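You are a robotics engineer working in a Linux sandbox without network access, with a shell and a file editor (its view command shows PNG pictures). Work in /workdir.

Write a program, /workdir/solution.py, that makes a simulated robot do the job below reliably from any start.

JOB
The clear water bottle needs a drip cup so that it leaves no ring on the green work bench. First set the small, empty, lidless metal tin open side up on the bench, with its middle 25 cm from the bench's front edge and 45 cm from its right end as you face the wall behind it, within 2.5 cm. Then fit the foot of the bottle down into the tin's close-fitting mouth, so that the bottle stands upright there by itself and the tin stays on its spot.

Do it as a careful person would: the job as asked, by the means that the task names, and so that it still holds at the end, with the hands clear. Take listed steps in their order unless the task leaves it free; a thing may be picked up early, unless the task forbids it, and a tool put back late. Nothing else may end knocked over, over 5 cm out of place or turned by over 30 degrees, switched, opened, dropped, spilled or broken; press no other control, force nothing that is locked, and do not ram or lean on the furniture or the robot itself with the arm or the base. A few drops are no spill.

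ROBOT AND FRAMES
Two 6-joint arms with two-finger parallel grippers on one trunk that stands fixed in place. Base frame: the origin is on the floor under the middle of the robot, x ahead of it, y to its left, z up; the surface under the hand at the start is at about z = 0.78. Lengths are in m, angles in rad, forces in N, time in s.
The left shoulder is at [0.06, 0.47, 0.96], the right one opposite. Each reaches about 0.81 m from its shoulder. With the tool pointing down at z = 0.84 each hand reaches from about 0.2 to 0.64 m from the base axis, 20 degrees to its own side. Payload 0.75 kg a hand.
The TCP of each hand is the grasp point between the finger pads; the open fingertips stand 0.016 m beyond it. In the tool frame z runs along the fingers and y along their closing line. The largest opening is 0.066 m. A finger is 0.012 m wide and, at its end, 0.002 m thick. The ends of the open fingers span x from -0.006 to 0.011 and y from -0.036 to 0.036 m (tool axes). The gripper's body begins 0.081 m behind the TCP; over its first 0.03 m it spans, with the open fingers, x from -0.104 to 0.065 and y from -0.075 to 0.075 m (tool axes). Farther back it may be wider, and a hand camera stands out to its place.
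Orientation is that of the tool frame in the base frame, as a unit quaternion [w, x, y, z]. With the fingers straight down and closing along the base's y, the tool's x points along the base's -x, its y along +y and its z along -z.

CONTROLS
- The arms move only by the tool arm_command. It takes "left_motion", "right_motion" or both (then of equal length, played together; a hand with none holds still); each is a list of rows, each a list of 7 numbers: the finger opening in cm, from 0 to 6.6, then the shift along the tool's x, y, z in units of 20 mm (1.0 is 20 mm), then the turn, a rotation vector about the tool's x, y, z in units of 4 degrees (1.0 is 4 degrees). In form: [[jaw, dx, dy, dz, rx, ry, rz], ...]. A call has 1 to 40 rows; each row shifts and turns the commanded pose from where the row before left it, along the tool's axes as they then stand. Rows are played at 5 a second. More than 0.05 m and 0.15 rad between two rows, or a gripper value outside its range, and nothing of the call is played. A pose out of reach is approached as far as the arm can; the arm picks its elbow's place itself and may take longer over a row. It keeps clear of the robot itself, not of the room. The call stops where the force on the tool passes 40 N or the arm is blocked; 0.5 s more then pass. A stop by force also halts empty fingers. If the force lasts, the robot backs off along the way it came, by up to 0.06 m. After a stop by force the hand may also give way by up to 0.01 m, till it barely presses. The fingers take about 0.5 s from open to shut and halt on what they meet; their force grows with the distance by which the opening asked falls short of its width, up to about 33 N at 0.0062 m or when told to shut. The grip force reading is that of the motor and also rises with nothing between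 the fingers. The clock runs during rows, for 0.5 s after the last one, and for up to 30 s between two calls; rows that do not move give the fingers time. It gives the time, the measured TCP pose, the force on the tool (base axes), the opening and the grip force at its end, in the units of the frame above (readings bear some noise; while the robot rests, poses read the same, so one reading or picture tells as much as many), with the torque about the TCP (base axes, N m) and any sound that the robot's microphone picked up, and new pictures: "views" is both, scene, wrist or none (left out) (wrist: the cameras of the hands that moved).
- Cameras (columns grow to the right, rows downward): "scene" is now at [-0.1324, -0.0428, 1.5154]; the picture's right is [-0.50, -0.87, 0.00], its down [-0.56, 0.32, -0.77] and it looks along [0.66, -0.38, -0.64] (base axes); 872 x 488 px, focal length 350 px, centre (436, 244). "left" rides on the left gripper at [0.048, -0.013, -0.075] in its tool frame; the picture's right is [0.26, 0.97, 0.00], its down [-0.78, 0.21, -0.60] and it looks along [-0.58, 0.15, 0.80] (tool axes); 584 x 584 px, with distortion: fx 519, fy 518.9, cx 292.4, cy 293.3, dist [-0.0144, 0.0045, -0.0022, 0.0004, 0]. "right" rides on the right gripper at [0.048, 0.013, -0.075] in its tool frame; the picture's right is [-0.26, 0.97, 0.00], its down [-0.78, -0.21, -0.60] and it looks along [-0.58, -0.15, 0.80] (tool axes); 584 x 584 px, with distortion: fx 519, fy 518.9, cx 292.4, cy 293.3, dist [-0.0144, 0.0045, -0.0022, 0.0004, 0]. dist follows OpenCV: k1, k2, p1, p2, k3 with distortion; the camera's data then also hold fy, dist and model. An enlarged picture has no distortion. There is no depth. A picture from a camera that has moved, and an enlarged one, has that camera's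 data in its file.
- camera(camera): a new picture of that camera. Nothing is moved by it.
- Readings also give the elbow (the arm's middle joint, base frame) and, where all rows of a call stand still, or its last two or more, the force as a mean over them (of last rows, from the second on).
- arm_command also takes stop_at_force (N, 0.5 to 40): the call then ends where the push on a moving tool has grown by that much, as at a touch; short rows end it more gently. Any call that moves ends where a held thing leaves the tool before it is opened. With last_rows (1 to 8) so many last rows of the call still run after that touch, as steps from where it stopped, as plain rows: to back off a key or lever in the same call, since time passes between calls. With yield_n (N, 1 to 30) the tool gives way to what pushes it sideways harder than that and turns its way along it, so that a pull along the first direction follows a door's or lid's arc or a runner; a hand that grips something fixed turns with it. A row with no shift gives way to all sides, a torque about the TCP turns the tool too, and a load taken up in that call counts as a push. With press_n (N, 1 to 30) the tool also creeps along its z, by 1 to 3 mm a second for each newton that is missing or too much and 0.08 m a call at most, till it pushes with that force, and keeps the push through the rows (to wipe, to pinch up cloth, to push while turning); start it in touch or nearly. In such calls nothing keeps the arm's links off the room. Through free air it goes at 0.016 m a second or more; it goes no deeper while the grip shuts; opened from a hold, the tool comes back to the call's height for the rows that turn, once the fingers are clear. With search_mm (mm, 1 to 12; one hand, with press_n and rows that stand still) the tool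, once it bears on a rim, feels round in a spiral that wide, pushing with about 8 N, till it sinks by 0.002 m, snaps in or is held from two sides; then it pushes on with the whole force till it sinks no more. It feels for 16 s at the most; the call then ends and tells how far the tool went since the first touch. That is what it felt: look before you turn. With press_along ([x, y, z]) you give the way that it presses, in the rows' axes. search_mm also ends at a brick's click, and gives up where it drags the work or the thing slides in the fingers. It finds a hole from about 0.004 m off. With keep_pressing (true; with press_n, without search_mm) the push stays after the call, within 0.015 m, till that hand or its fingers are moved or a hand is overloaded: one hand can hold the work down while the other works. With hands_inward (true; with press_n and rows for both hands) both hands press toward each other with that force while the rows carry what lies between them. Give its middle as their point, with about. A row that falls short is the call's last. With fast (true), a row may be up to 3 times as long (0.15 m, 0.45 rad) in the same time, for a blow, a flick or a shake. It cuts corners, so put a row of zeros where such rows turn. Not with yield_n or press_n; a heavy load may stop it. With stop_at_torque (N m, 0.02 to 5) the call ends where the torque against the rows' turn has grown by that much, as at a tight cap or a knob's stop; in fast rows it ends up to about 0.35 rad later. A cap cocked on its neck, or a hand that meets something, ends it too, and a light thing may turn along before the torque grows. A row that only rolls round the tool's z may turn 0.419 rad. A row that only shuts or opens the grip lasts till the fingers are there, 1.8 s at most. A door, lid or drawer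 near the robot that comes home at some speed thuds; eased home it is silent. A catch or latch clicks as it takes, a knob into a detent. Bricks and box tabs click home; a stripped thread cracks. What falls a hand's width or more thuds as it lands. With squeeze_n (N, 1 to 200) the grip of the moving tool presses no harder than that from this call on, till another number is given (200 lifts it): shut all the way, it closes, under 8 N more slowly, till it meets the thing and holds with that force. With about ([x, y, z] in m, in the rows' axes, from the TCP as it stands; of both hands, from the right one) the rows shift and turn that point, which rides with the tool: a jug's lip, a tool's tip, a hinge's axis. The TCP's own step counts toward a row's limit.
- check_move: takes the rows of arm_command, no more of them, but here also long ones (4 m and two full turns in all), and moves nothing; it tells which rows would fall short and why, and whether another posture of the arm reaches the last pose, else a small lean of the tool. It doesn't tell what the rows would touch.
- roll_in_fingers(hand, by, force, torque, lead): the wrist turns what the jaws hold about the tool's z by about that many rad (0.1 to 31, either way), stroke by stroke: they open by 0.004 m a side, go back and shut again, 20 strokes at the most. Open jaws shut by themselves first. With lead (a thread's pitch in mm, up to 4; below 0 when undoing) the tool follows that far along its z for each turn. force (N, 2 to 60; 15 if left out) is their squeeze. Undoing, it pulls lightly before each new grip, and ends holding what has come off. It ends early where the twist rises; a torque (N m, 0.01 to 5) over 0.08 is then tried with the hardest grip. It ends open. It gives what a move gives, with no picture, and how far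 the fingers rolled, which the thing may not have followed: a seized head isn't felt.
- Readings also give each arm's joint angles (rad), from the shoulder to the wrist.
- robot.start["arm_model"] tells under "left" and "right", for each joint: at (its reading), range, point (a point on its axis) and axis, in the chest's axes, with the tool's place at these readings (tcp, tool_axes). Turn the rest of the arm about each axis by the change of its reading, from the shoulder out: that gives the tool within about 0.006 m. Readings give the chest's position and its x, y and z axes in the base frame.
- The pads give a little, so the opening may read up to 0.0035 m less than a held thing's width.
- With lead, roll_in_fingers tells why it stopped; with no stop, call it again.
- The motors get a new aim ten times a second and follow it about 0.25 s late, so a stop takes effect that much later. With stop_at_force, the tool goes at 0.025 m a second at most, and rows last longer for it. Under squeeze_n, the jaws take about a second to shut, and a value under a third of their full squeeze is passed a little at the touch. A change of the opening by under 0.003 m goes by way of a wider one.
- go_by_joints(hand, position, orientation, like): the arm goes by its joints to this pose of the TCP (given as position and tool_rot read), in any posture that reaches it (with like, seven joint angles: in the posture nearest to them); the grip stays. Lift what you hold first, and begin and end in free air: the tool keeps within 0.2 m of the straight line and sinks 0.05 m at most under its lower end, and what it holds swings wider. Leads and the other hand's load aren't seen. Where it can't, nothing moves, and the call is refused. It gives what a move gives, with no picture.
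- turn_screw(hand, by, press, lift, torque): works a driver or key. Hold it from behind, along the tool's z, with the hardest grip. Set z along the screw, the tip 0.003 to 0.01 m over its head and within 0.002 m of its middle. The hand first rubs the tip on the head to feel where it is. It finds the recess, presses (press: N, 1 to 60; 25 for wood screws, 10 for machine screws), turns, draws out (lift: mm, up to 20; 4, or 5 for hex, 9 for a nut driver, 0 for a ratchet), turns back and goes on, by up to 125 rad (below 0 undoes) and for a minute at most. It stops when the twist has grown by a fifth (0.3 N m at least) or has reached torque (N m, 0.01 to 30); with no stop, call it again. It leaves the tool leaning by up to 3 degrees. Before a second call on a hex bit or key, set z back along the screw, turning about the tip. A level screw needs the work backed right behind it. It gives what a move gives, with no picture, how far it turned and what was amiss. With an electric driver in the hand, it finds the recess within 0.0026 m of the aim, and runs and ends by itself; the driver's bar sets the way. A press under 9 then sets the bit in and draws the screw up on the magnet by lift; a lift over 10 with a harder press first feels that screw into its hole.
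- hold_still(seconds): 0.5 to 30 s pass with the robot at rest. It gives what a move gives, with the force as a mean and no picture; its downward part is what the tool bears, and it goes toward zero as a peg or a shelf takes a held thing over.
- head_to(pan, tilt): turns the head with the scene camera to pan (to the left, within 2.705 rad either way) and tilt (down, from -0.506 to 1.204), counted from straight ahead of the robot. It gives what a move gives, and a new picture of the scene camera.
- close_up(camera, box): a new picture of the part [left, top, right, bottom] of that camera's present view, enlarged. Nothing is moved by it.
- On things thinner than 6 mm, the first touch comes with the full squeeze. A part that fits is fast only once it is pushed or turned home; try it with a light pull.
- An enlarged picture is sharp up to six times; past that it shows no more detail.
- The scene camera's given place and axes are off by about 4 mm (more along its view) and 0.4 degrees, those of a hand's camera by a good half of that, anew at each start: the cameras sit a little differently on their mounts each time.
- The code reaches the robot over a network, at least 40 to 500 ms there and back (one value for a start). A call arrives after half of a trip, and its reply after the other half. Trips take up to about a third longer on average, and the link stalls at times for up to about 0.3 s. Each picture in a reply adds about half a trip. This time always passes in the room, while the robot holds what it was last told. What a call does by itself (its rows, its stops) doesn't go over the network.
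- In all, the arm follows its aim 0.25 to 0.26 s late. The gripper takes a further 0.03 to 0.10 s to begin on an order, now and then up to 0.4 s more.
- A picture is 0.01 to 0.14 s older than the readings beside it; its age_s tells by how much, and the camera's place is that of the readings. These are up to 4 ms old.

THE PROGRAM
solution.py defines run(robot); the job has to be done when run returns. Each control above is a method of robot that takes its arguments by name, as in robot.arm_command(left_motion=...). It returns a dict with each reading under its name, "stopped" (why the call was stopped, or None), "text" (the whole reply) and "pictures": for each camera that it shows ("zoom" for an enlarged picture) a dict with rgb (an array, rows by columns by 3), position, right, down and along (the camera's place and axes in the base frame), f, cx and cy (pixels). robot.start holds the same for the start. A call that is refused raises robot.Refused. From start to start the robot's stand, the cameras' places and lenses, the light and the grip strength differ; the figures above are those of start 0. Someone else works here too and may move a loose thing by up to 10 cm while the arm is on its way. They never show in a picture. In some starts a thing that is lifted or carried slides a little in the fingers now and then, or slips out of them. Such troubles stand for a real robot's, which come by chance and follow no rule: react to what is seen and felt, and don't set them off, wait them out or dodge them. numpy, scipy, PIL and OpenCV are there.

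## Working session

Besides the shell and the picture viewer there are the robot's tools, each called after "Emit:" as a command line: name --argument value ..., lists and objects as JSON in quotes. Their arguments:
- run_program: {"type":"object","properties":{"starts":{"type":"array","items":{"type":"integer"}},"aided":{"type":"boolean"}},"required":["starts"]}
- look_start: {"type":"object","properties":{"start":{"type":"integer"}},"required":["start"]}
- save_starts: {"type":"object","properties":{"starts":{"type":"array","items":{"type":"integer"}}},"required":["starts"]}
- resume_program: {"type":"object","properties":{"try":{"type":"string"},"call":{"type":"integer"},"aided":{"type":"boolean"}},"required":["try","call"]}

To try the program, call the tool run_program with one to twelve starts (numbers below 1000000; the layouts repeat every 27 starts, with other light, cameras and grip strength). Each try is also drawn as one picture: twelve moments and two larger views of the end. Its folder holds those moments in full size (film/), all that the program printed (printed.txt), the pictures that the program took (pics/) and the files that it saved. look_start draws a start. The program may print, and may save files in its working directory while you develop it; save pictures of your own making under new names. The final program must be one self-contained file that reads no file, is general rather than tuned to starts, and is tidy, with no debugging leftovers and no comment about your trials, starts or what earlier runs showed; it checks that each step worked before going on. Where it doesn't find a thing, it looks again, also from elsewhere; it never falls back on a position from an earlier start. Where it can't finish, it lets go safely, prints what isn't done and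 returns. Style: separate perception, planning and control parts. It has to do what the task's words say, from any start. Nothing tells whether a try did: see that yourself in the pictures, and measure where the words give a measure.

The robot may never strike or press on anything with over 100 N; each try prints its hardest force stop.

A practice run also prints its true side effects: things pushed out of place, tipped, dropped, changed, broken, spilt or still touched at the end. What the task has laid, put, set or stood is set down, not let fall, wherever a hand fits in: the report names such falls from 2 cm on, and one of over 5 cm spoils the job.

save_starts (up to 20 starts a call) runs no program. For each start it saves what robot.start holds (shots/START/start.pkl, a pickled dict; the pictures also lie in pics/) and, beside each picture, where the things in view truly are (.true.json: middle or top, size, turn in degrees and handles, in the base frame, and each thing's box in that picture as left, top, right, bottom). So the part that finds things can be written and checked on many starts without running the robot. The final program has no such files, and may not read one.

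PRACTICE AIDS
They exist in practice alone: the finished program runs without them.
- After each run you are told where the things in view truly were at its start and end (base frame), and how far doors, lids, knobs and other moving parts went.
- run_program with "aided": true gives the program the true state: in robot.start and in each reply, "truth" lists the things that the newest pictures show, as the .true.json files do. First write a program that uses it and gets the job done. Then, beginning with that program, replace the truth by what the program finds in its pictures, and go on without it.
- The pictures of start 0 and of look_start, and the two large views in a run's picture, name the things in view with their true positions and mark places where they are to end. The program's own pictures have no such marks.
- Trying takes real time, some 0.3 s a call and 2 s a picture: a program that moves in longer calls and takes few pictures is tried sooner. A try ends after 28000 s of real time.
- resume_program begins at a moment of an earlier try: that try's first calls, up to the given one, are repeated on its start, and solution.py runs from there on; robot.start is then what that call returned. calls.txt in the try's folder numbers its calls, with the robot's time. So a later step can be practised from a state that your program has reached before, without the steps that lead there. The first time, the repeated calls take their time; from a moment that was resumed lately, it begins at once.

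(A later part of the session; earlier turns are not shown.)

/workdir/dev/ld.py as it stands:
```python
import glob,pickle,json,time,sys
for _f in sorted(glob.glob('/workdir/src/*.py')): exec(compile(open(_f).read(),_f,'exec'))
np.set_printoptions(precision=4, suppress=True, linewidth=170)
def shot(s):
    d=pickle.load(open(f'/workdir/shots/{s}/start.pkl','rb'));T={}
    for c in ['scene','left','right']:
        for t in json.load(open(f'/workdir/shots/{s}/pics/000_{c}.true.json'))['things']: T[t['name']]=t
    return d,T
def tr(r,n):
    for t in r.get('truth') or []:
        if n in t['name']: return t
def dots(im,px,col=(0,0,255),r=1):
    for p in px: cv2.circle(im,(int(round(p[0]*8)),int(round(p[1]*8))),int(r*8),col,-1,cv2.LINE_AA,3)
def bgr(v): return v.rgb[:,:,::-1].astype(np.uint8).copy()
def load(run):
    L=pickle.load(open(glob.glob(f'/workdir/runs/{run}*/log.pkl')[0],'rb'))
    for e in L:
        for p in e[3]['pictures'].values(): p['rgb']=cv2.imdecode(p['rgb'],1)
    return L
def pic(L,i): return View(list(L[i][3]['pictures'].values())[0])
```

```bash
cd /workdir; ls; ls src dev runs; wc -l src/*.py dev/*.py; cat src/a_head.py src/e_plan.py
```

```text
dev
my
pics
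runs
shots
solution.py
src
start0
dev:
fine.py
ld.py
lib.py
rec.py
state.py
tr
x1.py
x2.py
x3.py
x4.py
x5.py

runs:
002_start1
004_start0
005_start0
006_start0
007_start0
008_start0
009_start0
010_start0
011_start0
012_start0
013_start0
014_start0
015_start0
016_start0
017_start0
018_start0
019_start0
020_start0
021_start0
022_start0

src:
a_head.py
b_bench.py
c_tin.py
d_bottle.py
e_plan.py
f_ctl.py
  122 src/a_head.py
   63 src/b_bench.py
   93 src/c_tin.py
  136 src/d_bottle.py
  130 src/e_plan.py
  131 src/f_ctl.py
   27 dev/fine.py
   20 dev/ld.py
   41 dev/lib.py
   43 dev/rec.py
   28 dev/state.py
   29 dev/x1.py
   55 dev/x2.py
   76 dev/x3.py
   33 dev/x4.py
   13 dev/x5.py
 1040 total
"""Set the empty tin on its spot on the bench, then stand the water bottle in it.

Parts: geometry, perception (pictures to poses), planning (poses to hand poses),
control (hand poses to robot calls) and the job, which ties them together.
"""
from dataclasses import astuple, dataclass, replace

import cv2
import numpy as np
from scipy.ndimage import gaussian_filter1d, map_coordinates
from scipy.optimize import least_squares
from scipy.spatial.transform import Rotation

# The job's measures (m).
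BENCH_Z = 0.78
SPOT_FROM_FRONT = 0.25
SPOT_FROM_RIGHT = 0.45
SPOT_TOLERANCE = 0.025

# The shapes of the two things (m).
TIN_RADIUS = 0.0343
TIN_HEIGHT = 0.018
RIM_Z = BENCH_Z + TIN_HEIGHT
BOTTLE_RADIUS = 0.032
BOTTLE_HEIGHT = 0.216
CAP_RADIUS = 0.016
CAP_HEIGHT = 0.018
CAP_MIDDLE = BOTTLE_HEIGHT - CAP_HEIGHT / 2

UP = np.array([0.0, 0.0, 1.0])


# ---------------------------------------------------------------- geometry

def norm(vector):
    return float(np.linalg.norm(vector))


def unit(vector):
    return np.asarray(vector, float) / norm(vector)


def level(vector):
    """The horizontal part of a vector."""
    return np.array([vector[0], vector[1], 0.0])


def at_height(point, z):
    return np.array([point[0], point[1], z])


def angle_between(a, b):
    return float(np.arctan2(norm(np.cross(a, b)), np.dot(a, b)))


def turn_onto(a, b):
    """The smallest rotation that takes direction a to direction b."""
    return Rotation.align_vectors([b], [a])[0].as_matrix()


def cross_axes(axis):
    """Two unit vectors square to the axis and to each other."""
    first = unit(np.cross(np.eye(3)[np.argmin(np.abs(axis))], axis))
    return np.array([first, np.cross(axis, first)])


def circle(centre, axis, radius, count=72):
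    angles = np.linspace(0, 2 * np.pi, count, endpoint=False)
    return centre + radius * np.c_[np.cos(angles), np.sin(angles)] @ cross_axes(axis)


class View:
    """A picture, freed of distortion, with its pinhole camera."""

    def __init__(self, picture):
        self.origin = np.array(picture["position"], float)
        u, _, vt = np.linalg.svd(np.array([picture[k] for k in ("right", "down", "along")], float))
        self.axes = u @ vt
        self.focal = float(picture["f"])
        self.centre = np.array([picture["cx"], picture["cy"]], float) - 0.5
        rgb = np.ascontiguousarray(picture["rgb"], np.uint8)
        if picture.get("dist") is not None:
            matrix = np.diag([self.focal, self.focal, 1.0])
            matrix[:2, 2] = self.centre
            rgb = cv2.undistort(rgb, matrix, np.array(picture["dist"], float))
        self.rgb = rgb.astype(np.float32)
        self.size = np.array(rgb.shape[1::-1])

    def correct(self, turn, point, to):
        """Turn the camera about a point, then shift it so that this point comes to lie at `to`."""
        self.origin, self.axes = to + turn @ (self.origin - point), self.axes @ turn.T
        return self

    def project(self, points):
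        local = (np.asarray(points) - self.origin) @ self.axes.T
        return self.centre + self.focal * local[..., :2] / np.maximum(local[..., 2:], 1e-3)

    def rays(self, pixels):
        flat = (np.asarray(pixels, float) - self.centre) / self.focal
        return flat @ self.axes[:2] + self.axes[2]

    def on_plane(self, pixels, z):
        rays = self.rays(pixels)
        return self.origin + rays * (z - self.origin[2]) / rays[..., 2:]

    def pixels_per_metre(self, point):
        return self.focal / max((point - self.origin) @ self.axes[2], 0.03)

    def shows(self, pixels, margin=3):
        return np.all((pixels >= margin) & (pixels <= self.size - 1 - margin), axis=-1)

    def from_above(self, image, corner, cell, shape):
        """The image laid on a level grid (rows along x, columns along y), and where it is seen."""
        rows, columns = np.indices(shape)
        points = corner + cell * np.dstack([rows, columns, np.zeros(shape)])
        pixels = self.project(points).clip(-1e4, 1e4).astype(np.float32)
        return cv2.remap(image, pixels, None, cv2.INTER_LINEAR), self.shows(pixels)


def sample(image, pixels):
    return map_coordinates(image, [pixels[..., 1], pixels[..., 0]], order=1, mode="nearest")


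# ---------------------------------------------------------------- planning

@dataclass
class Pose:
    """A hand pose, its angles counted from the upright plane through the shoulder and the hand.

    lean: of the fingers, from straight down away from the shoulder. roll: about the fingers.
    swing: of the fingers out of that plane; while it is zero the forearm need not roll.
    """
    position: np.ndarray
    lean: float
    roll: float = 0.0
    swing: float = 0.0

    def shifted(self, by):
        return replace(self, position=self.position + by)

    def toward(self, other, share):
        return Pose(*(a + share * (b - a) for a, b in zip(astuple(self), astuple(other))))


class Linkage:
    """One arm's geometry. Its joints here are waist, shoulder, elbow and the hand's pitch, swing and roll."""

    def __init__(self, start, side):
        model = start["arm_model"][side]
        points = np.array(model["point"])
        self.shoulder = np.array(start["chest position"]) + points[1] @ np.array(start["chest axes"])
        self.upper, self.fore = norm(points[3] - points[1]), norm(points[5] - points[3])
        self.hand = norm(points[5] - model["tcp"])

    def outward(self, point):
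        return unit(level(point - self.shoulder))

    def plane(self, point):
        out = self.outward(point)
        return Rotation.from_euler("Z", np.arctan2(out[1], out[0]))

    def axes(self, pose):
        """The tool's x, y and z as the columns of a matrix."""
        turn = Rotation.from_euler("YXZ", [np.pi - pose.lean, pose.swing, pose.roll])
        return (self.plane(pose.position) * turn).as_matrix()

    def pose_at(self, position, axes):
        slope, swing, roll = (self.plane(position).inv() * Rotation.from_matrix(axes)).as_euler("YXZ")
        return Pose(position, np.pi - slope % (2 * np.pi), roll, swing)

    def wrist(self, pose):
        return pose.position - self.hand * self.axes(pose)[:, 2]

    def reaches(self, pose, spare=0.025):
        return norm(self.wrist(pose) - self.shoulder) < self.upper + self.fore - spare

    def joints(self, pose):
        wrist = self.wrist(pose) - self.shoulder
        waist = np.arctan2(wrist[1], wrist[0])
        elbow = np.arccos(np.clip((wrist @ wrist - self.upper ** 2 - self.fore ** 2)
                                  / (2 * self.upper * self.fore), -1, 0.995))
        upper = (np.arctan2(norm(wrist[:2]), wrist[2])
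                 - np.arctan2(self.fore * np.sin(elbow), self.upper + self.fore * np.cos(elbow)))
        hand = Rotation.from_euler("ZY", [waist, upper + elbow]).inv() * Rotation.from_matrix(self.axes(pose))
        return np.r_[waist, upper, elbow, hand.as_euler("YXZ")]

    def pose_of(self, joints):
        upper = Rotation.from_euler("ZY", joints[:2])
        fore = upper * Rotation.from_euler("Y", joints[2])
        hand = fore * Rotation.from_euler("YXZ", joints[3:])
        position = self.shoulder + upper.apply(self.upper * UP) + fore.apply(self.fore * UP) + hand.apply(self.hand * UP)
        return self.pose_at(position, hand.as_matrix())

    def torques(self, pose, force):
        """The joint torques with which the hand pushes with this force."""
        joints = self.joints(pose)
        moved = [self.pose_of(joints + step).position for step in 1e-4 * np.eye(6)]
        return (moved - self.pose_of(joints).position) @ force / 1e-4

    def lean_for(self, points, least, most):
        """The least lean with which the hand reaches all the points, or None."""
        return next((lean for lean in np.arange(least, most, 0.02)
                     if all(self.reaches(Pose(point, lean)) for point in points)), None)

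    def drawn_back(self, pose, distance):
        return pose.shifted(-distance * self.axes(pose)[:, 2])

    def rest_pose(self):
        """High and to the side, where the arm hides nothing from the head."""
        return Pose(self.shoulder + [0.27, 0.0, 0.26], 0.5)


def with_level_jaws(linkage, pose, error):
    """The pose, rolled so that the jaws truly close along a level line. `error` turns read axes into true ones."""
    rolls = np.linspace(-0.25, 0.25, 101)
    return min((replace(pose, roll=roll) for roll in rolls), key=lambda p: abs((error @ linkage.axes(p))[2, 1]))


def rim_grasp(linkage, mouth, lean, error):
    """The pose that pinches the tin's wall on the side away from the head, the fingertips just off its floor."""
    pose = with_level_jaws(linkage, Pose(mouth, lean), error)
    for _ in range(3):
        axes = error @ linkage.axes(pose)
        wall = mouth + TIN_RADIUS * np.sign(axes[0, 1]) * axes[:, 1]
        pad, corner = axes @ [0.002, 0.0, 0.010], axes @ [0.006, 0.0, 0.016]
        pose.position = at_height(wall - pad, mouth[2] - TIN_HEIGHT + 0.005 - corner[2])
    return pose


def cap_grasp(linkage, cap, lean, error):
    return with_level_jaws(linkage, Pose(cap - 0.002 * UP, lean), error)


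def watching_pose(linkage, mouth):
    """A pose from which the hand's camera sees the tin from the side, across the head's line of sight."""
    side = np.sign(linkage.shoulder[1])
    position = mouth + [-0.04, side * 0.16, 0.08]
    return Pose(position, linkage.lean_for([position], 0.3, 0.9), side * 0.3)


@dataclass
class Hold:
    """Where the bottle's foot and axis lie in the tool's frame."""
    foot: np.ndarray
    axis: np.ndarray


def pose_for_bottle(linkage, hold, foot, near, axis=UP):
    """The hand pose, turned least from the axes `near`, that gives the held bottle this foot and axis."""
    axes = turn_onto(near @ hold.axis, axis) @ near
    return linkage.pose_at(foot - axes @ hold.foot, axes)
```

```bash
cd /workdir; cat src/f_ctl.py; cat dev/x4.py; cat dev/state.py; cat dev/rec.py
```

```text
# ---------------------------------------------------------------- control

OPEN, SHUT = 6.6, 0.0
# About how far (rad) each joint's command has to lead before the joint overcomes its friction.
STICTION = np.array([0.003, 0.011, 0.008, 0.003, 0.002, 0.003])
# The joints' stiffness (N m per rad of lead).
STIFFNESS = np.array([200, 215, 230, 95, 95, 95])


class Setback(Exception):
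    """A step did not come out as planned."""


class Arm:
    """Moves one arm, keeping track of the pose it was told and of the pose it has."""

    def __init__(self, robot, side):
        self.robot, self.side = robot, side
        self.linkage = Linkage(robot.start, side)
        self.jaw = OPEN
        self.leads = np.array([-STICTION, STICTION])
        self.read(robot.start)
        self.told = (self.position, self.axes)

    def read(self, reply):
        self.position = np.array(reply[f"{self.side}_position"])
        self.axes = Rotation.from_quat(np.roll(reply[f"{self.side}_tool_rot"], -1)).as_matrix()
        self.opening = reply[f"{self.side}_opening"]

    @property
    def pose(self):
        return self.linkage.pose_at(self.position, self.axes)

    @property
    def aim(self):
        return self.linkage.pose_at(*self.told)

    def play(self, poses, **options):
        """Run one row for each pose. A call that is stopped or falls short is a setback."""
        rows, (position, axes) = [], self.told
        for pose in poses:
            next_axes = self.linkage.axes(pose)
            shift = axes.T @ (pose.position - position) / 0.02
            turn = Rotation.from_matrix(axes.T @ next_axes).as_rotvec(degrees=True) / 4
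            rows.append([float(value) for value in (self.jaw, *shift, *turn)])
            position, axes = pose.position, next_axes
        reply = self.robot.arm_command(**{f"{self.side}_motion": rows}, **options)
        self.read(reply)
        trouble = reply["stopped"] or ("out of reach" in reply["text"] and "out of reach")
        self.told = (self.position, self.axes) if trouble else (position, axes)
        if trouble:
            raise Setback(f"the {self.side} arm stopped: {trouble}")

    def move(self, pose, speed=0.15):
        """Go straight to a pose, easing in and out."""
        start = self.aim
        turn = Rotation.from_matrix(self.told[1].T @ self.linkage.axes(pose)).magnitude()
        count = int(np.clip(np.ceil(max(norm(pose.position - start.position) / (0.2 * speed), turn / 0.07)), 2, 38))
        shares = (1 - np.cos(np.linspace(0, np.pi, count + 1)[1:])) / 2
        self.play([start.toward(pose, share) for share in shares] + [pose])
        lead = self.linkage.joints(self.aim) - self.linkage.joints(self.pose)
        self.leads += lead - np.clip(lead, *self.leads)

    def nudge(self, pose, speed=0.04):
        """A short move that leads each joint by its load and friction, and learns these from the outcome."""
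        wanted, before = self.linkage.joints(pose), self.linkage.joints(self.pose)
        way, joint = (wanted > before).astype(int), np.arange(6)
        moving = np.abs(wanted - before) > 0.3 * STICTION.clip(max=0.005)
        aim = self.linkage.pose_of(np.where(moving, wanted + self.leads[way, joint], self.linkage.joints(self.aim)))
        start = self.aim
        count = int(np.clip(np.ceil(max(norm(aim.position - start.position) / (0.2 * speed),
                                        np.abs(wanted - before)[3:].max() / 0.04)), 2, 38))
        self.play([start.toward(aim, share) for share in np.linspace(0, 1, count + 1)[1:]] + [aim])
        self.leads[way, joint] += np.where(moving, wanted - self.linkage.joints(self.pose), 0)
        width = np.clip(self.leads[1] - self.leads[0], 0.5 * STICTION, 4 * STICTION)
        self.leads[1 - way, joint] = self.leads[way, joint] + np.where(way, -width, width)

    def glide(self, poses):
        """Follow closely spaced poses in one go, leading each joint by its load and friction."""
        before, aim, aims = self.linkage.joints(self.pose), self.linkage.joints(self.aim), []
        for pose in poses:
            wanted = self.linkage.joints(pose)
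            moving = np.abs(wanted - before) > 0.1 * STICTION.clip(max=0.005)
            aim = np.where(moving, wanted + np.where(wanted > before, *self.leads[::-1]), aim)
            before = np.where(moving, wanted, before)
            aims.append(self.linkage.pose_of(aim))
        self.play(aims)

    def press(self, poses, forces):
        """Follow the poses while pushing with these forces on what the hand holds."""
        linkage = self.linkage
        self.play([linkage.pose_of(linkage.joints(pose) + linkage.torques(pose, force) / STIFFNESS)
                   for pose, force in zip(poses, forces)])

    def settle(self, pose, tolerance=0.0015, tries=4):
        for _ in range(tries):
            self.nudge(pose)
            if norm(self.position - pose.position) < tolerance:
                break

    def grip(self, jaw, **options):
        self.jaw = jaw
        self.play([self.aim] * 3, **options)

    def look(self):
        return View(self.robot.camera(camera=self.side)["pictures"][self.side])


class Head:
    """Points the scene camera and takes enlarged pictures with it."""

    def __init__(self, robot):
        self.robot = robot
        self.view = View(robot.start["pictures"]["scene"])

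    def face(self, point):
        way = point - self.view.origin
        tilt = min(np.arctan2(-way[2], norm(way[:2])), 1.2)
        reply = self.robot.head_to(pan=float(np.arctan2(way[1], way[0])), tilt=float(tilt))
        self.view = View(reply["pictures"]["scene"])
        return self.view

    def zoom(self, points, margin):
        """An enlarged view that holds the points with a margin (m) around them."""
        points = np.atleast_2d(points)
        pixels, spare = self.view.project(points), margin * self.view.pixels_per_metre(points.mean(axis=0))
        low = np.clip(pixels.min(axis=0) - spare, 0, self.view.size - 40)
        high = np.clip(pixels.max(axis=0) + spare, low + 40, self.view.size)
        return View(self.robot.close_up(camera="scene", box=[int(v) for v in (*low, *high)])["pictures"]["zoom"])

def run(robot):
    L,R,H=resumed(robot);H.zoom(np.array([.47,-.08,.9]),.15);show('begin')
    L0=np.array([[-3,-39,-16,-12,-2,-3],[3,2,3,0,2,3]])*1e-3;R.leads=L0.copy()
    tin0=rel()[2];out=R.linkage.outward(tin0);B=np.array([out,np.cross(UP,out),UP]);S={'A':R.axes}
    def fix(f,ax): S['hold']=Hold(R.axes.T@(-CAP_MIDDLE*ax),R.axes.T@ax);S['mouth']=R.position-CAP_MIDDLE*ax-f
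    def go(h): R.nudge(pose_for_bottle(R.linkage,S['hold'],S['mouth']+1e-3*h*UP,S['A']));TRACE.pop()
    L.move(Pose(tin0-.11*L.linkage.outward(tin0)+.05*UP,.7))
    fix(*rel()[:2]);go(25)
    rim=find_rims(L.look(),tin0,.04,.1,.5)[0];werr=turn_onto(rim.axis,UP);note(rim)
    srim=find_rims(H.zoom(tin0,.06),tin0,.03,.001,.3)[0];note(srim)
    def measure(tag):
        vs=[H.zoom([srim.centre,srim.centre+.13*UP],.05).correct(np.eye(3),srim.centre,tin0),L.look().correct(werr,rim.centre,tin0)]
        f,ax,tin=rel();seen=[]
        for v in vs:
            r=(find_rims(v,tin,.01,.0002,.2)+[Rim(tin,UP,0)])[0];v.correct(np.eye(3),r.centre,tin);seen.append(r.seen)
        b=fit_bottle(vs,Bottle(tin+f,ax),.004,cap=False,height_doubt=.0001,hidden=.014);g=b.point(.004)-tin
        note(tag,'true',np.round(1e3*B@f,1),'vis',np.round(1e3*B@g,2)[:2],'tilt',np.degrees(B@ax)[:2].round(1),np.degrees(B@b.axis)[:2].round(1),'tin',np.round(1e3*B@(tin-tin0))[:2],T('used-up')['tilt'],'yaw',T('used-up')['yaw'],T('water bottle')['yaw'],R.opening,[e[3] for e in REC.log if 'right_contact_force' in e[3]][-1]['right_contact_force'],np.round(seen+[b.seen],2))
        return b.foot-tin,b.axis
    def AX(t): return np.cos(np.radians(t))*UP+np.sin(np.radians(t))*out
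    def P(a,h,t): return pose_for_bottle(R.linkage,S['hold'],S['mouth']+1e-3*(a*out+h*UP),S['A'],AX(t))
    def path(*pts):
        rows=[]
        for a,b in zip(pts,pts[1:]): rows+=list(np.linspace(a[:3],b[:3],b[3]+1)[1:])
        return [P(*r) for r in rows]
    S['A']=Rotation.from_euler('z',22-(T('water bottle')['yaw']-T('used-up')['yaw']),degrees=True).as_matrix()@R.axes
    for w in ((-3,14),(-3,9),(-3,6),(-3,3),(-2,-1)):
        R.nudge(P(*w,10));TRACE.pop();fix(*measure(str(w)))
    R.glide(path((-2,-1,10),(3,-2.5,10,8),(5,-7,10,8)));measure('slid')
    here=B@(R.position+R.axes@S['hold'].foot-S['mouth'])*1e3;S['mouth']=S['mouth']+1e-3*level(here@B)
    last=(10,0)
    for t,F in ((10,12),(10,25),(7,25),(4,25),(1,25),(-2,25),(3,25),(0,25),(0,0)):
        w=np.linspace(last,(t,F),9)[1:];last=(t,F)
        R.press([P(0,-6,a) for a,b in w],[-b*AX(a) for a,b in w]);TRACE.pop();measure('press %d %d'%last)
exec(open('/workdir/dev/ld.py').read())
L=load(sys.argv[1]);n=int(sys.argv[2])
class F: start=L[0][3]
told={};jaw={}
for s in ('left','right'):
    a=Arm(F,s);p,R=a.told;j=6.6
    for name,w,kw,r in L[1:n+1]:
        for row in kw.get(s+'_motion',[]):
            p=p+R@np.array(row[1:4])*.02;R=R@Rotation.from_rotvec(np.array(row[4:])*4,degrees=True).as_matrix();j=row[0]
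        if s+'_motion' in kw and r['stopped']: a.read(r);p,R=a.position,a.axes
    told[s]=(p.tolist(),R.tolist(),j)
print('MODEL=',L[0][3]['arm_model']);print('TOLD=',told)
print('''
def resumed(robot):
    robot.start.setdefault('arm_model',MODEL);arms=[]
    for s in ('left','right'):
        a=Arm(robot,s);a.told=(np.array(TOLD[s][0]),np.array(TOLD[s][1]));a.jaw=TOLD[s][2];arms.append(a)
    robot.start['pictures']=robot.camera(camera='scene')['pictures']
    return (*arms,Head(robot))
def T(n):
    for t in REC.last.get('truth') or []:
        if n in t['name']: return t
def rel():
    mid=np.array(T('water bottle')['centre']);lid=np.array(T('lid')['centre']);ax=unit(lid-mid);tin=at_height(T('used-up')['centre'],RIM_Z)
    return mid-ax*.1065-tin,ax,tin
def show(tag):
    f,ax,tin=rel();note(tag,'TRUE foot-tin',np.round(1e3*f,1),'axis',ax[:2].round(3),'tin',T('used-up')['centre'],T('used-up')['tilt'],T('water bottle')['foot_top_z'])
''')


# ---- development recorder
import pickle, traceback
np.set_printoptions(precision=4, suppress=True, linewidth=200)
class Rec:
    def __init__(s, robot):
        s.r = robot; s.start = robot.start; s.Refused = robot.Refused; s.log = [('start', '', {}, robot.start)]; s.last = robot.start
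    def __getattr__(s, name):
        f = getattr(s.r, name)
        def call(**kw):
            r = f(**kw)
            s.log.append((name, '/'.join(x.name for x in traceback.extract_stack()[-6:-1]), kw, r)); s.last = r
            return r
        return call
    def dump(s):
        out = []
        for n, w, kw, r in s.log:
            r = dict(r)
            r['pictures'] = {k: {**p, 'rgb': cv2.imencode('.png', p['rgb'])[1]} for k, p in (r.get('pictures') or {}).items()}
            out.append((n, w, kw, r))
        pickle.dump(out, open('log.pkl', 'wb'))
TRACE = []
def note(*a): TRACE.append(f"#{len(REC.log)-1} " + ' '.join(str(x) for x in a))
_play = Arm.play
def play(self, poses, **o):
    before = self.linkage.joints(self.pose)
    try: _play(self, poses, **o)
    finally:
        r = REC.last; q = self.linkage.joints(self.pose)
        note(r['time'], self.side[0], '/'.join(x.name for x in traceback.extract_stack()[-3:-1]), self.position, 'lag', np.round(1e3*(self.position-poses[-1].position),1), 'dq', np.round(1e3*(q-before)).astype(int), 'lead', np.round(1e3*(self.linkage.joints(poses[-1])-q)).astype(int), 'open', self.opening, r[self.side+'_grasp_force'], 'F', r[self.side+'_contact_force'], r['stopped'] or '', *[l for l in r['text'].split('\n') if 'sound' in l or 'heard' in l or 'reach' in l])
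Arm.play = play
_nudge = Arm.nudge
def nudge(self, pose, *a, **k):
    _nudge(self, pose, *a, **k); TRACE[-1] += ' MISS %s' % np.round(1e3*(self.position-pose.position),1)
Arm.nudge = nudge
_run = run
def run(robot):
    global REC
    REC = Rec(robot)
    try: _run(REC)
    finally:
        REC.dump(); open('trace.txt', 'w').write('\n'.join(TRACE) + '\n')
```

```bash
cd /workdir; cat dev/tr; cat dev/ld.py; dev/tr 022 | cut -c1-260; dev/tr 020 | cut -c1-260; python3 - <<'E'
import json,glob
for f in sorted(glob.glob('shots/0/pics/*.true.json'))[:1]+sorted(glob.glob('shots/0/*scene*.true.json')):
    print(f)
    d=json.load(open(f))
    for t in (d if isinstance(d,list) else d.get('things',d)):
        print(t)
E
```

```text
#!/bin/bash
sed -E "s/np.float64//g; s/array//g; s/([0-9]\.[0-9]{4})[0-9]+/\1/g; s/nudge\/nudge/N/; s/ +/ /g; s/\[ /[/g; s/ lag \[[^]]*\]//" /workdir/runs/$1*/trace.txt
import glob,pickle,json,time,sys
for _f in sorted(glob.glob('/workdir/src/*.py')): exec(compile(open(_f).read(),_f,'exec'))
np.set_printoptions(precision=4, suppress=True, linewidth=170)
def shot(s):
    d=pickle.load(open(f'/workdir/shots/{s}/start.pkl','rb'));T={}
    for c in ['scene','left','right']:
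        for t in json.load(open(f'/workdir/shots/{s}/pics/000_{c}.true.json'))['things']: T[t['name']]=t
    return d,T
def tr(r,n):
    for t in r.get('truth') or []:
        if n in t['name']: return t
def dots(im,px,col=(0,0,255),r=1):
    for p in px: cv2.circle(im,(int(round(p[0]*8)),int(round(p[1]*8))),int(r*8),col,-1,cv2.LINE_AA,3)
def bgr(v): return v.rgb[:,:,::-1].astype(np.uint8).copy()
def load(run):
    L=pickle.load(open(glob.glob(f'/workdir/runs/{run}*/log.pkl')[0],'rb'))
    for e in L:
        for p in e[3]['pictures'].values(): p['rgb']=cv2.imdecode(p['rgb'],1)
    return L
def pic(L,i): return View(list(L[i][3]['pictures'].values())[0])
#2 begin TRUE foot-tin [-1. -1. 1.5] axis [-0.019 0.01 ] tin [0.469, -0.077, 0.789] 0 [0.799, 1.014]
#3 78.7 l run/move [0.4057 0.0102 0.8548] dq [-99 23 174 -618 2 -286] lead [-4 9 7 -8 -3 -2] open 0.0658 0.1 F [1.4, -2.7, 5.1] 
#5 Rim(centre=([0.4667, -0.0797, 0.7968]), axis=([-0.0236, -0.0193, 0.9995]), seen=(0.8888))
#6 Rim(centre=([0.4598, -0.0782, 0.7946]), axis=([0.0003, -0. , 1. ]), seen=(0.6666))
#9 (-3, 14) true [2.3 1.5 12.8] vis [2.46 0.88] tilt [9. -0.2] [9.1 0.1] tin [0. 0.] 0 yaw -102.0 -80.0 0.0277 [-13.3, -13.7, -8.3] [0.62 0.58 0.93]
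#12 (-3, 9) true [-10.4 -0.2 4.6] vis [-8.68 0.81] tilt [11.3 -0.2] [10.9 -0.2] tin [0. 0.] 0 yaw -102.0 -80.0 0.0274 [-7.4, -6.4, -4.9] [0.51 0.61 0.84]
#15 (-3, 6) true [-5.4 -2.2 4.2] vis [-5.53 -1.84] tilt [10.2 0.2] [10.4 0.3] tin [0. 0.] 0 yaw -102.0 -79.0 0.0274 [-7.8, -6.9, -3.3] [0.54 0.63 0.89]
#18 (-3, 3) true [0.4 0.7 4.9] vis [1.19 0.19] tilt [9.3 -0.6] [9.4 -0.2] tin [0. 0.] 0 yaw -102.0 -79.0 0.0274 [-1.5, 1.8, 1.0] [0.6 0.57 0.92]
#21 (-2, -1) true [-1.9 -1.5 0.2] vis [-0.2 -1.04] tilt [10.2 0.2] [9.8 0.3] tin [0. 0.] 0 yaw -102.0 -79.0 0.0274 [-0.8, -1.2, 1.5] [0.59 0.44 0.91]
#22 93.9 r run/glide [0.5019 -0.0543 0.9905] dq [-3 28 -36 2 -10 -1] lead [-3 1 -5 -14 2 1] open 0.0274 32.8 F [-13.1, -12.1, -3.1] 
#24 slid true [-1.2 0.7 -2. ] vis [0.07 -0.44] tilt [9.4 -0.6] [9.2 0.2] tin [10. 0.] 0 yaw -102.0 -78.0 0.0274 [-13.1, -12.1, -3.1] [0.59 0.42 0.89]
#27 press 10 12 true [-4.2 -0.8 -3.6] vis [-1.42 -0.47] tilt [10.6 -0.2] [9.7 0.1] tin [9. 1.] 0 yaw -104.0 -78.0 0.0274 [7.4, 6.6, 19.1] [0.59 0.41 0.89]
#30 press 10 25 true [-4.2 0.7 -3.6] vis [-1.75 -0.41] tilt [10.7 -1. ] [10. -0.3] tin [8. 1.] 0 yaw -103.0 -78.0 0.0274 [10.3, 7.4, 30.8] [0.54 0.4 0.88]
#31 100.5 r run/press [0.5007 -0.0572 0.9846] dq [0 0 6 5 0 2] lead [2 15 153 -78 -7 4] open 0.0274 32.7 F [-10.8, -12.8, -7.0] stopped in row 3 (right hand): the force on the tool passed its limit at 40 N (the readings are from after the stop); the commanded 
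#2 begin TRUE foot-tin [-1. -1. 1.5] axis [-0.019 0.01 ] tin [0.469, -0.077, 0.789] 0 [0.799, 1.014]
#3 78.7 l run/move [0.4057 0.0102 0.8548] dq [-99 23 174 -618 2 -286] lead [-4 9 7 -8 -3 -2] open 0.0658 0.1 F [1.4, -2.7, 5.1] 
#5 Rim(centre=([0.4667, -0.0797, 0.7968]), axis=([-0.0236, -0.0193, 0.9995]), seen=(0.8888))
#6 Rim(centre=([0.4597, -0.0781, 0.7947]), axis=([0.0003, -0. , 1. ]), seen=(0.6777))
#10 h 7 true [-3. 7.1 9.5] vis [-2.58 6.05] tilt [0.8 -0.8] [0.3 0.1] tin [0. 0.] 0 yaw -102.0 -79.0 0.0277 [0.57 0.59 0.7 ]
#13 h 7 true [-0.8 0.7 8.5] vis [-0.28 -0.32] tilt [0.8 -0.8] [0.3 -0. ] tin [0. 0.] 0 yaw -102.0 -79.0 0.0277 [0.61 0.6 0.74]
#16 h 7 true [-0. 0. 8.5] vis [-0.29 0.18] tilt [0.4 -0.4] [0.3 -0. ] tin [0. 0.] 0 yaw -102.0 -79.0 0.0274 [0.61 0.59 0.73]
#19 FREE true [-2.3 0.7 -3.3] vis [-1.39 0.78] tilt [3.6 -1.1] [2.9 -0.6] tin [-1. 1.] 0 yaw -100.0 -79.0 0.0316 [0.6 0.38 0.73]
#20 92.6 r N [0.484 -0.0758 1.0015] dq [-4 34 -30 -32 -4 4] lead [-5 12 -7 0 -4 -1] open 0.0316 0.3 F [-10.1, -8.1, 0.4] MISS [2.4 2.3 10.4]
#21 93.9 r run/grip [0.4843 -0.0759 1.0014] dq [-3 1 -2 3 -7 0] lead [-2 11 -5 -3 3 -1] open 0.0305 31.8 F [-8.6, -6.3, 0.6] 
#23 regripped true [-1. 0.8 -4.7] vis [-0.77 -0.05] tilt [6.7 -1.8] [6.7 -1.5] tin [-1. 2.] 0 yaw -100.0 -77.0 0.0305 [0.6 0.37 0.83]
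shots/0/pics/000_left.true.json
{'name': 'used-up polish tin', 'centre': [0.45, 0.08, 0.789], 'size': [0.071, 0.071, 0.018], 'yaw': -90.0, 'tilt': 0, 'foot_top_z': [0.78, 0.798], 'box': [173, 205, 262, 291]}
{'name': 'green work bench', 'top': [0.49, 0.32, 0.78], 'size': [1.66, 0.51], 'yaw': -90.0}
{'name': 'water bottle', 'centre': [0.53, -0.2, 0.886], 'size': [0.064, 0.064, 0.213], 'yaw': -90.0, 'tilt': 0, 'foot_top_z': [0.78, 0.993]}
{'name': 'lid', 'centre': [0.53, -0.2, 0.99], 'size': [0.032, 0.032, 0.013], 'yaw': -90.0, 'tilt': 0, 'foot_top_z': [0.983, 0.996]}
{'name': 'sole brush', 'centre': [0.55, -0.38, 0.797], 'size': [0.095, 0.036, 0.034], 'yaw': -70.0, 'tilt': 0, 'foot_top_z': [0.78, 0.814]}
{'name': 'right bench drawer', 'centre': [0.406, -0.187, 0.662], 'handles': [[0.219, -0.187, 0.677]], 'moves': 'slides', 'axis': [-1.0, 0.0, 0.0], 'now': 0.0, 'shut_open': [0.0, 0.33]}
{'name': 'right small cupboard door', 'centre': [0.774, -0.119, 1.002], 'handles': [[0.734, -0.03, 0.98]], 'moves': 'turns', 'axis': [0.0, 0.0, 1.0], 'pivot': [0.774, -0.25, 0.0], 'now': 0.0, 'shut_open': [0.0, 112.0], 'box': [-1, 442, 110, 586]}
```

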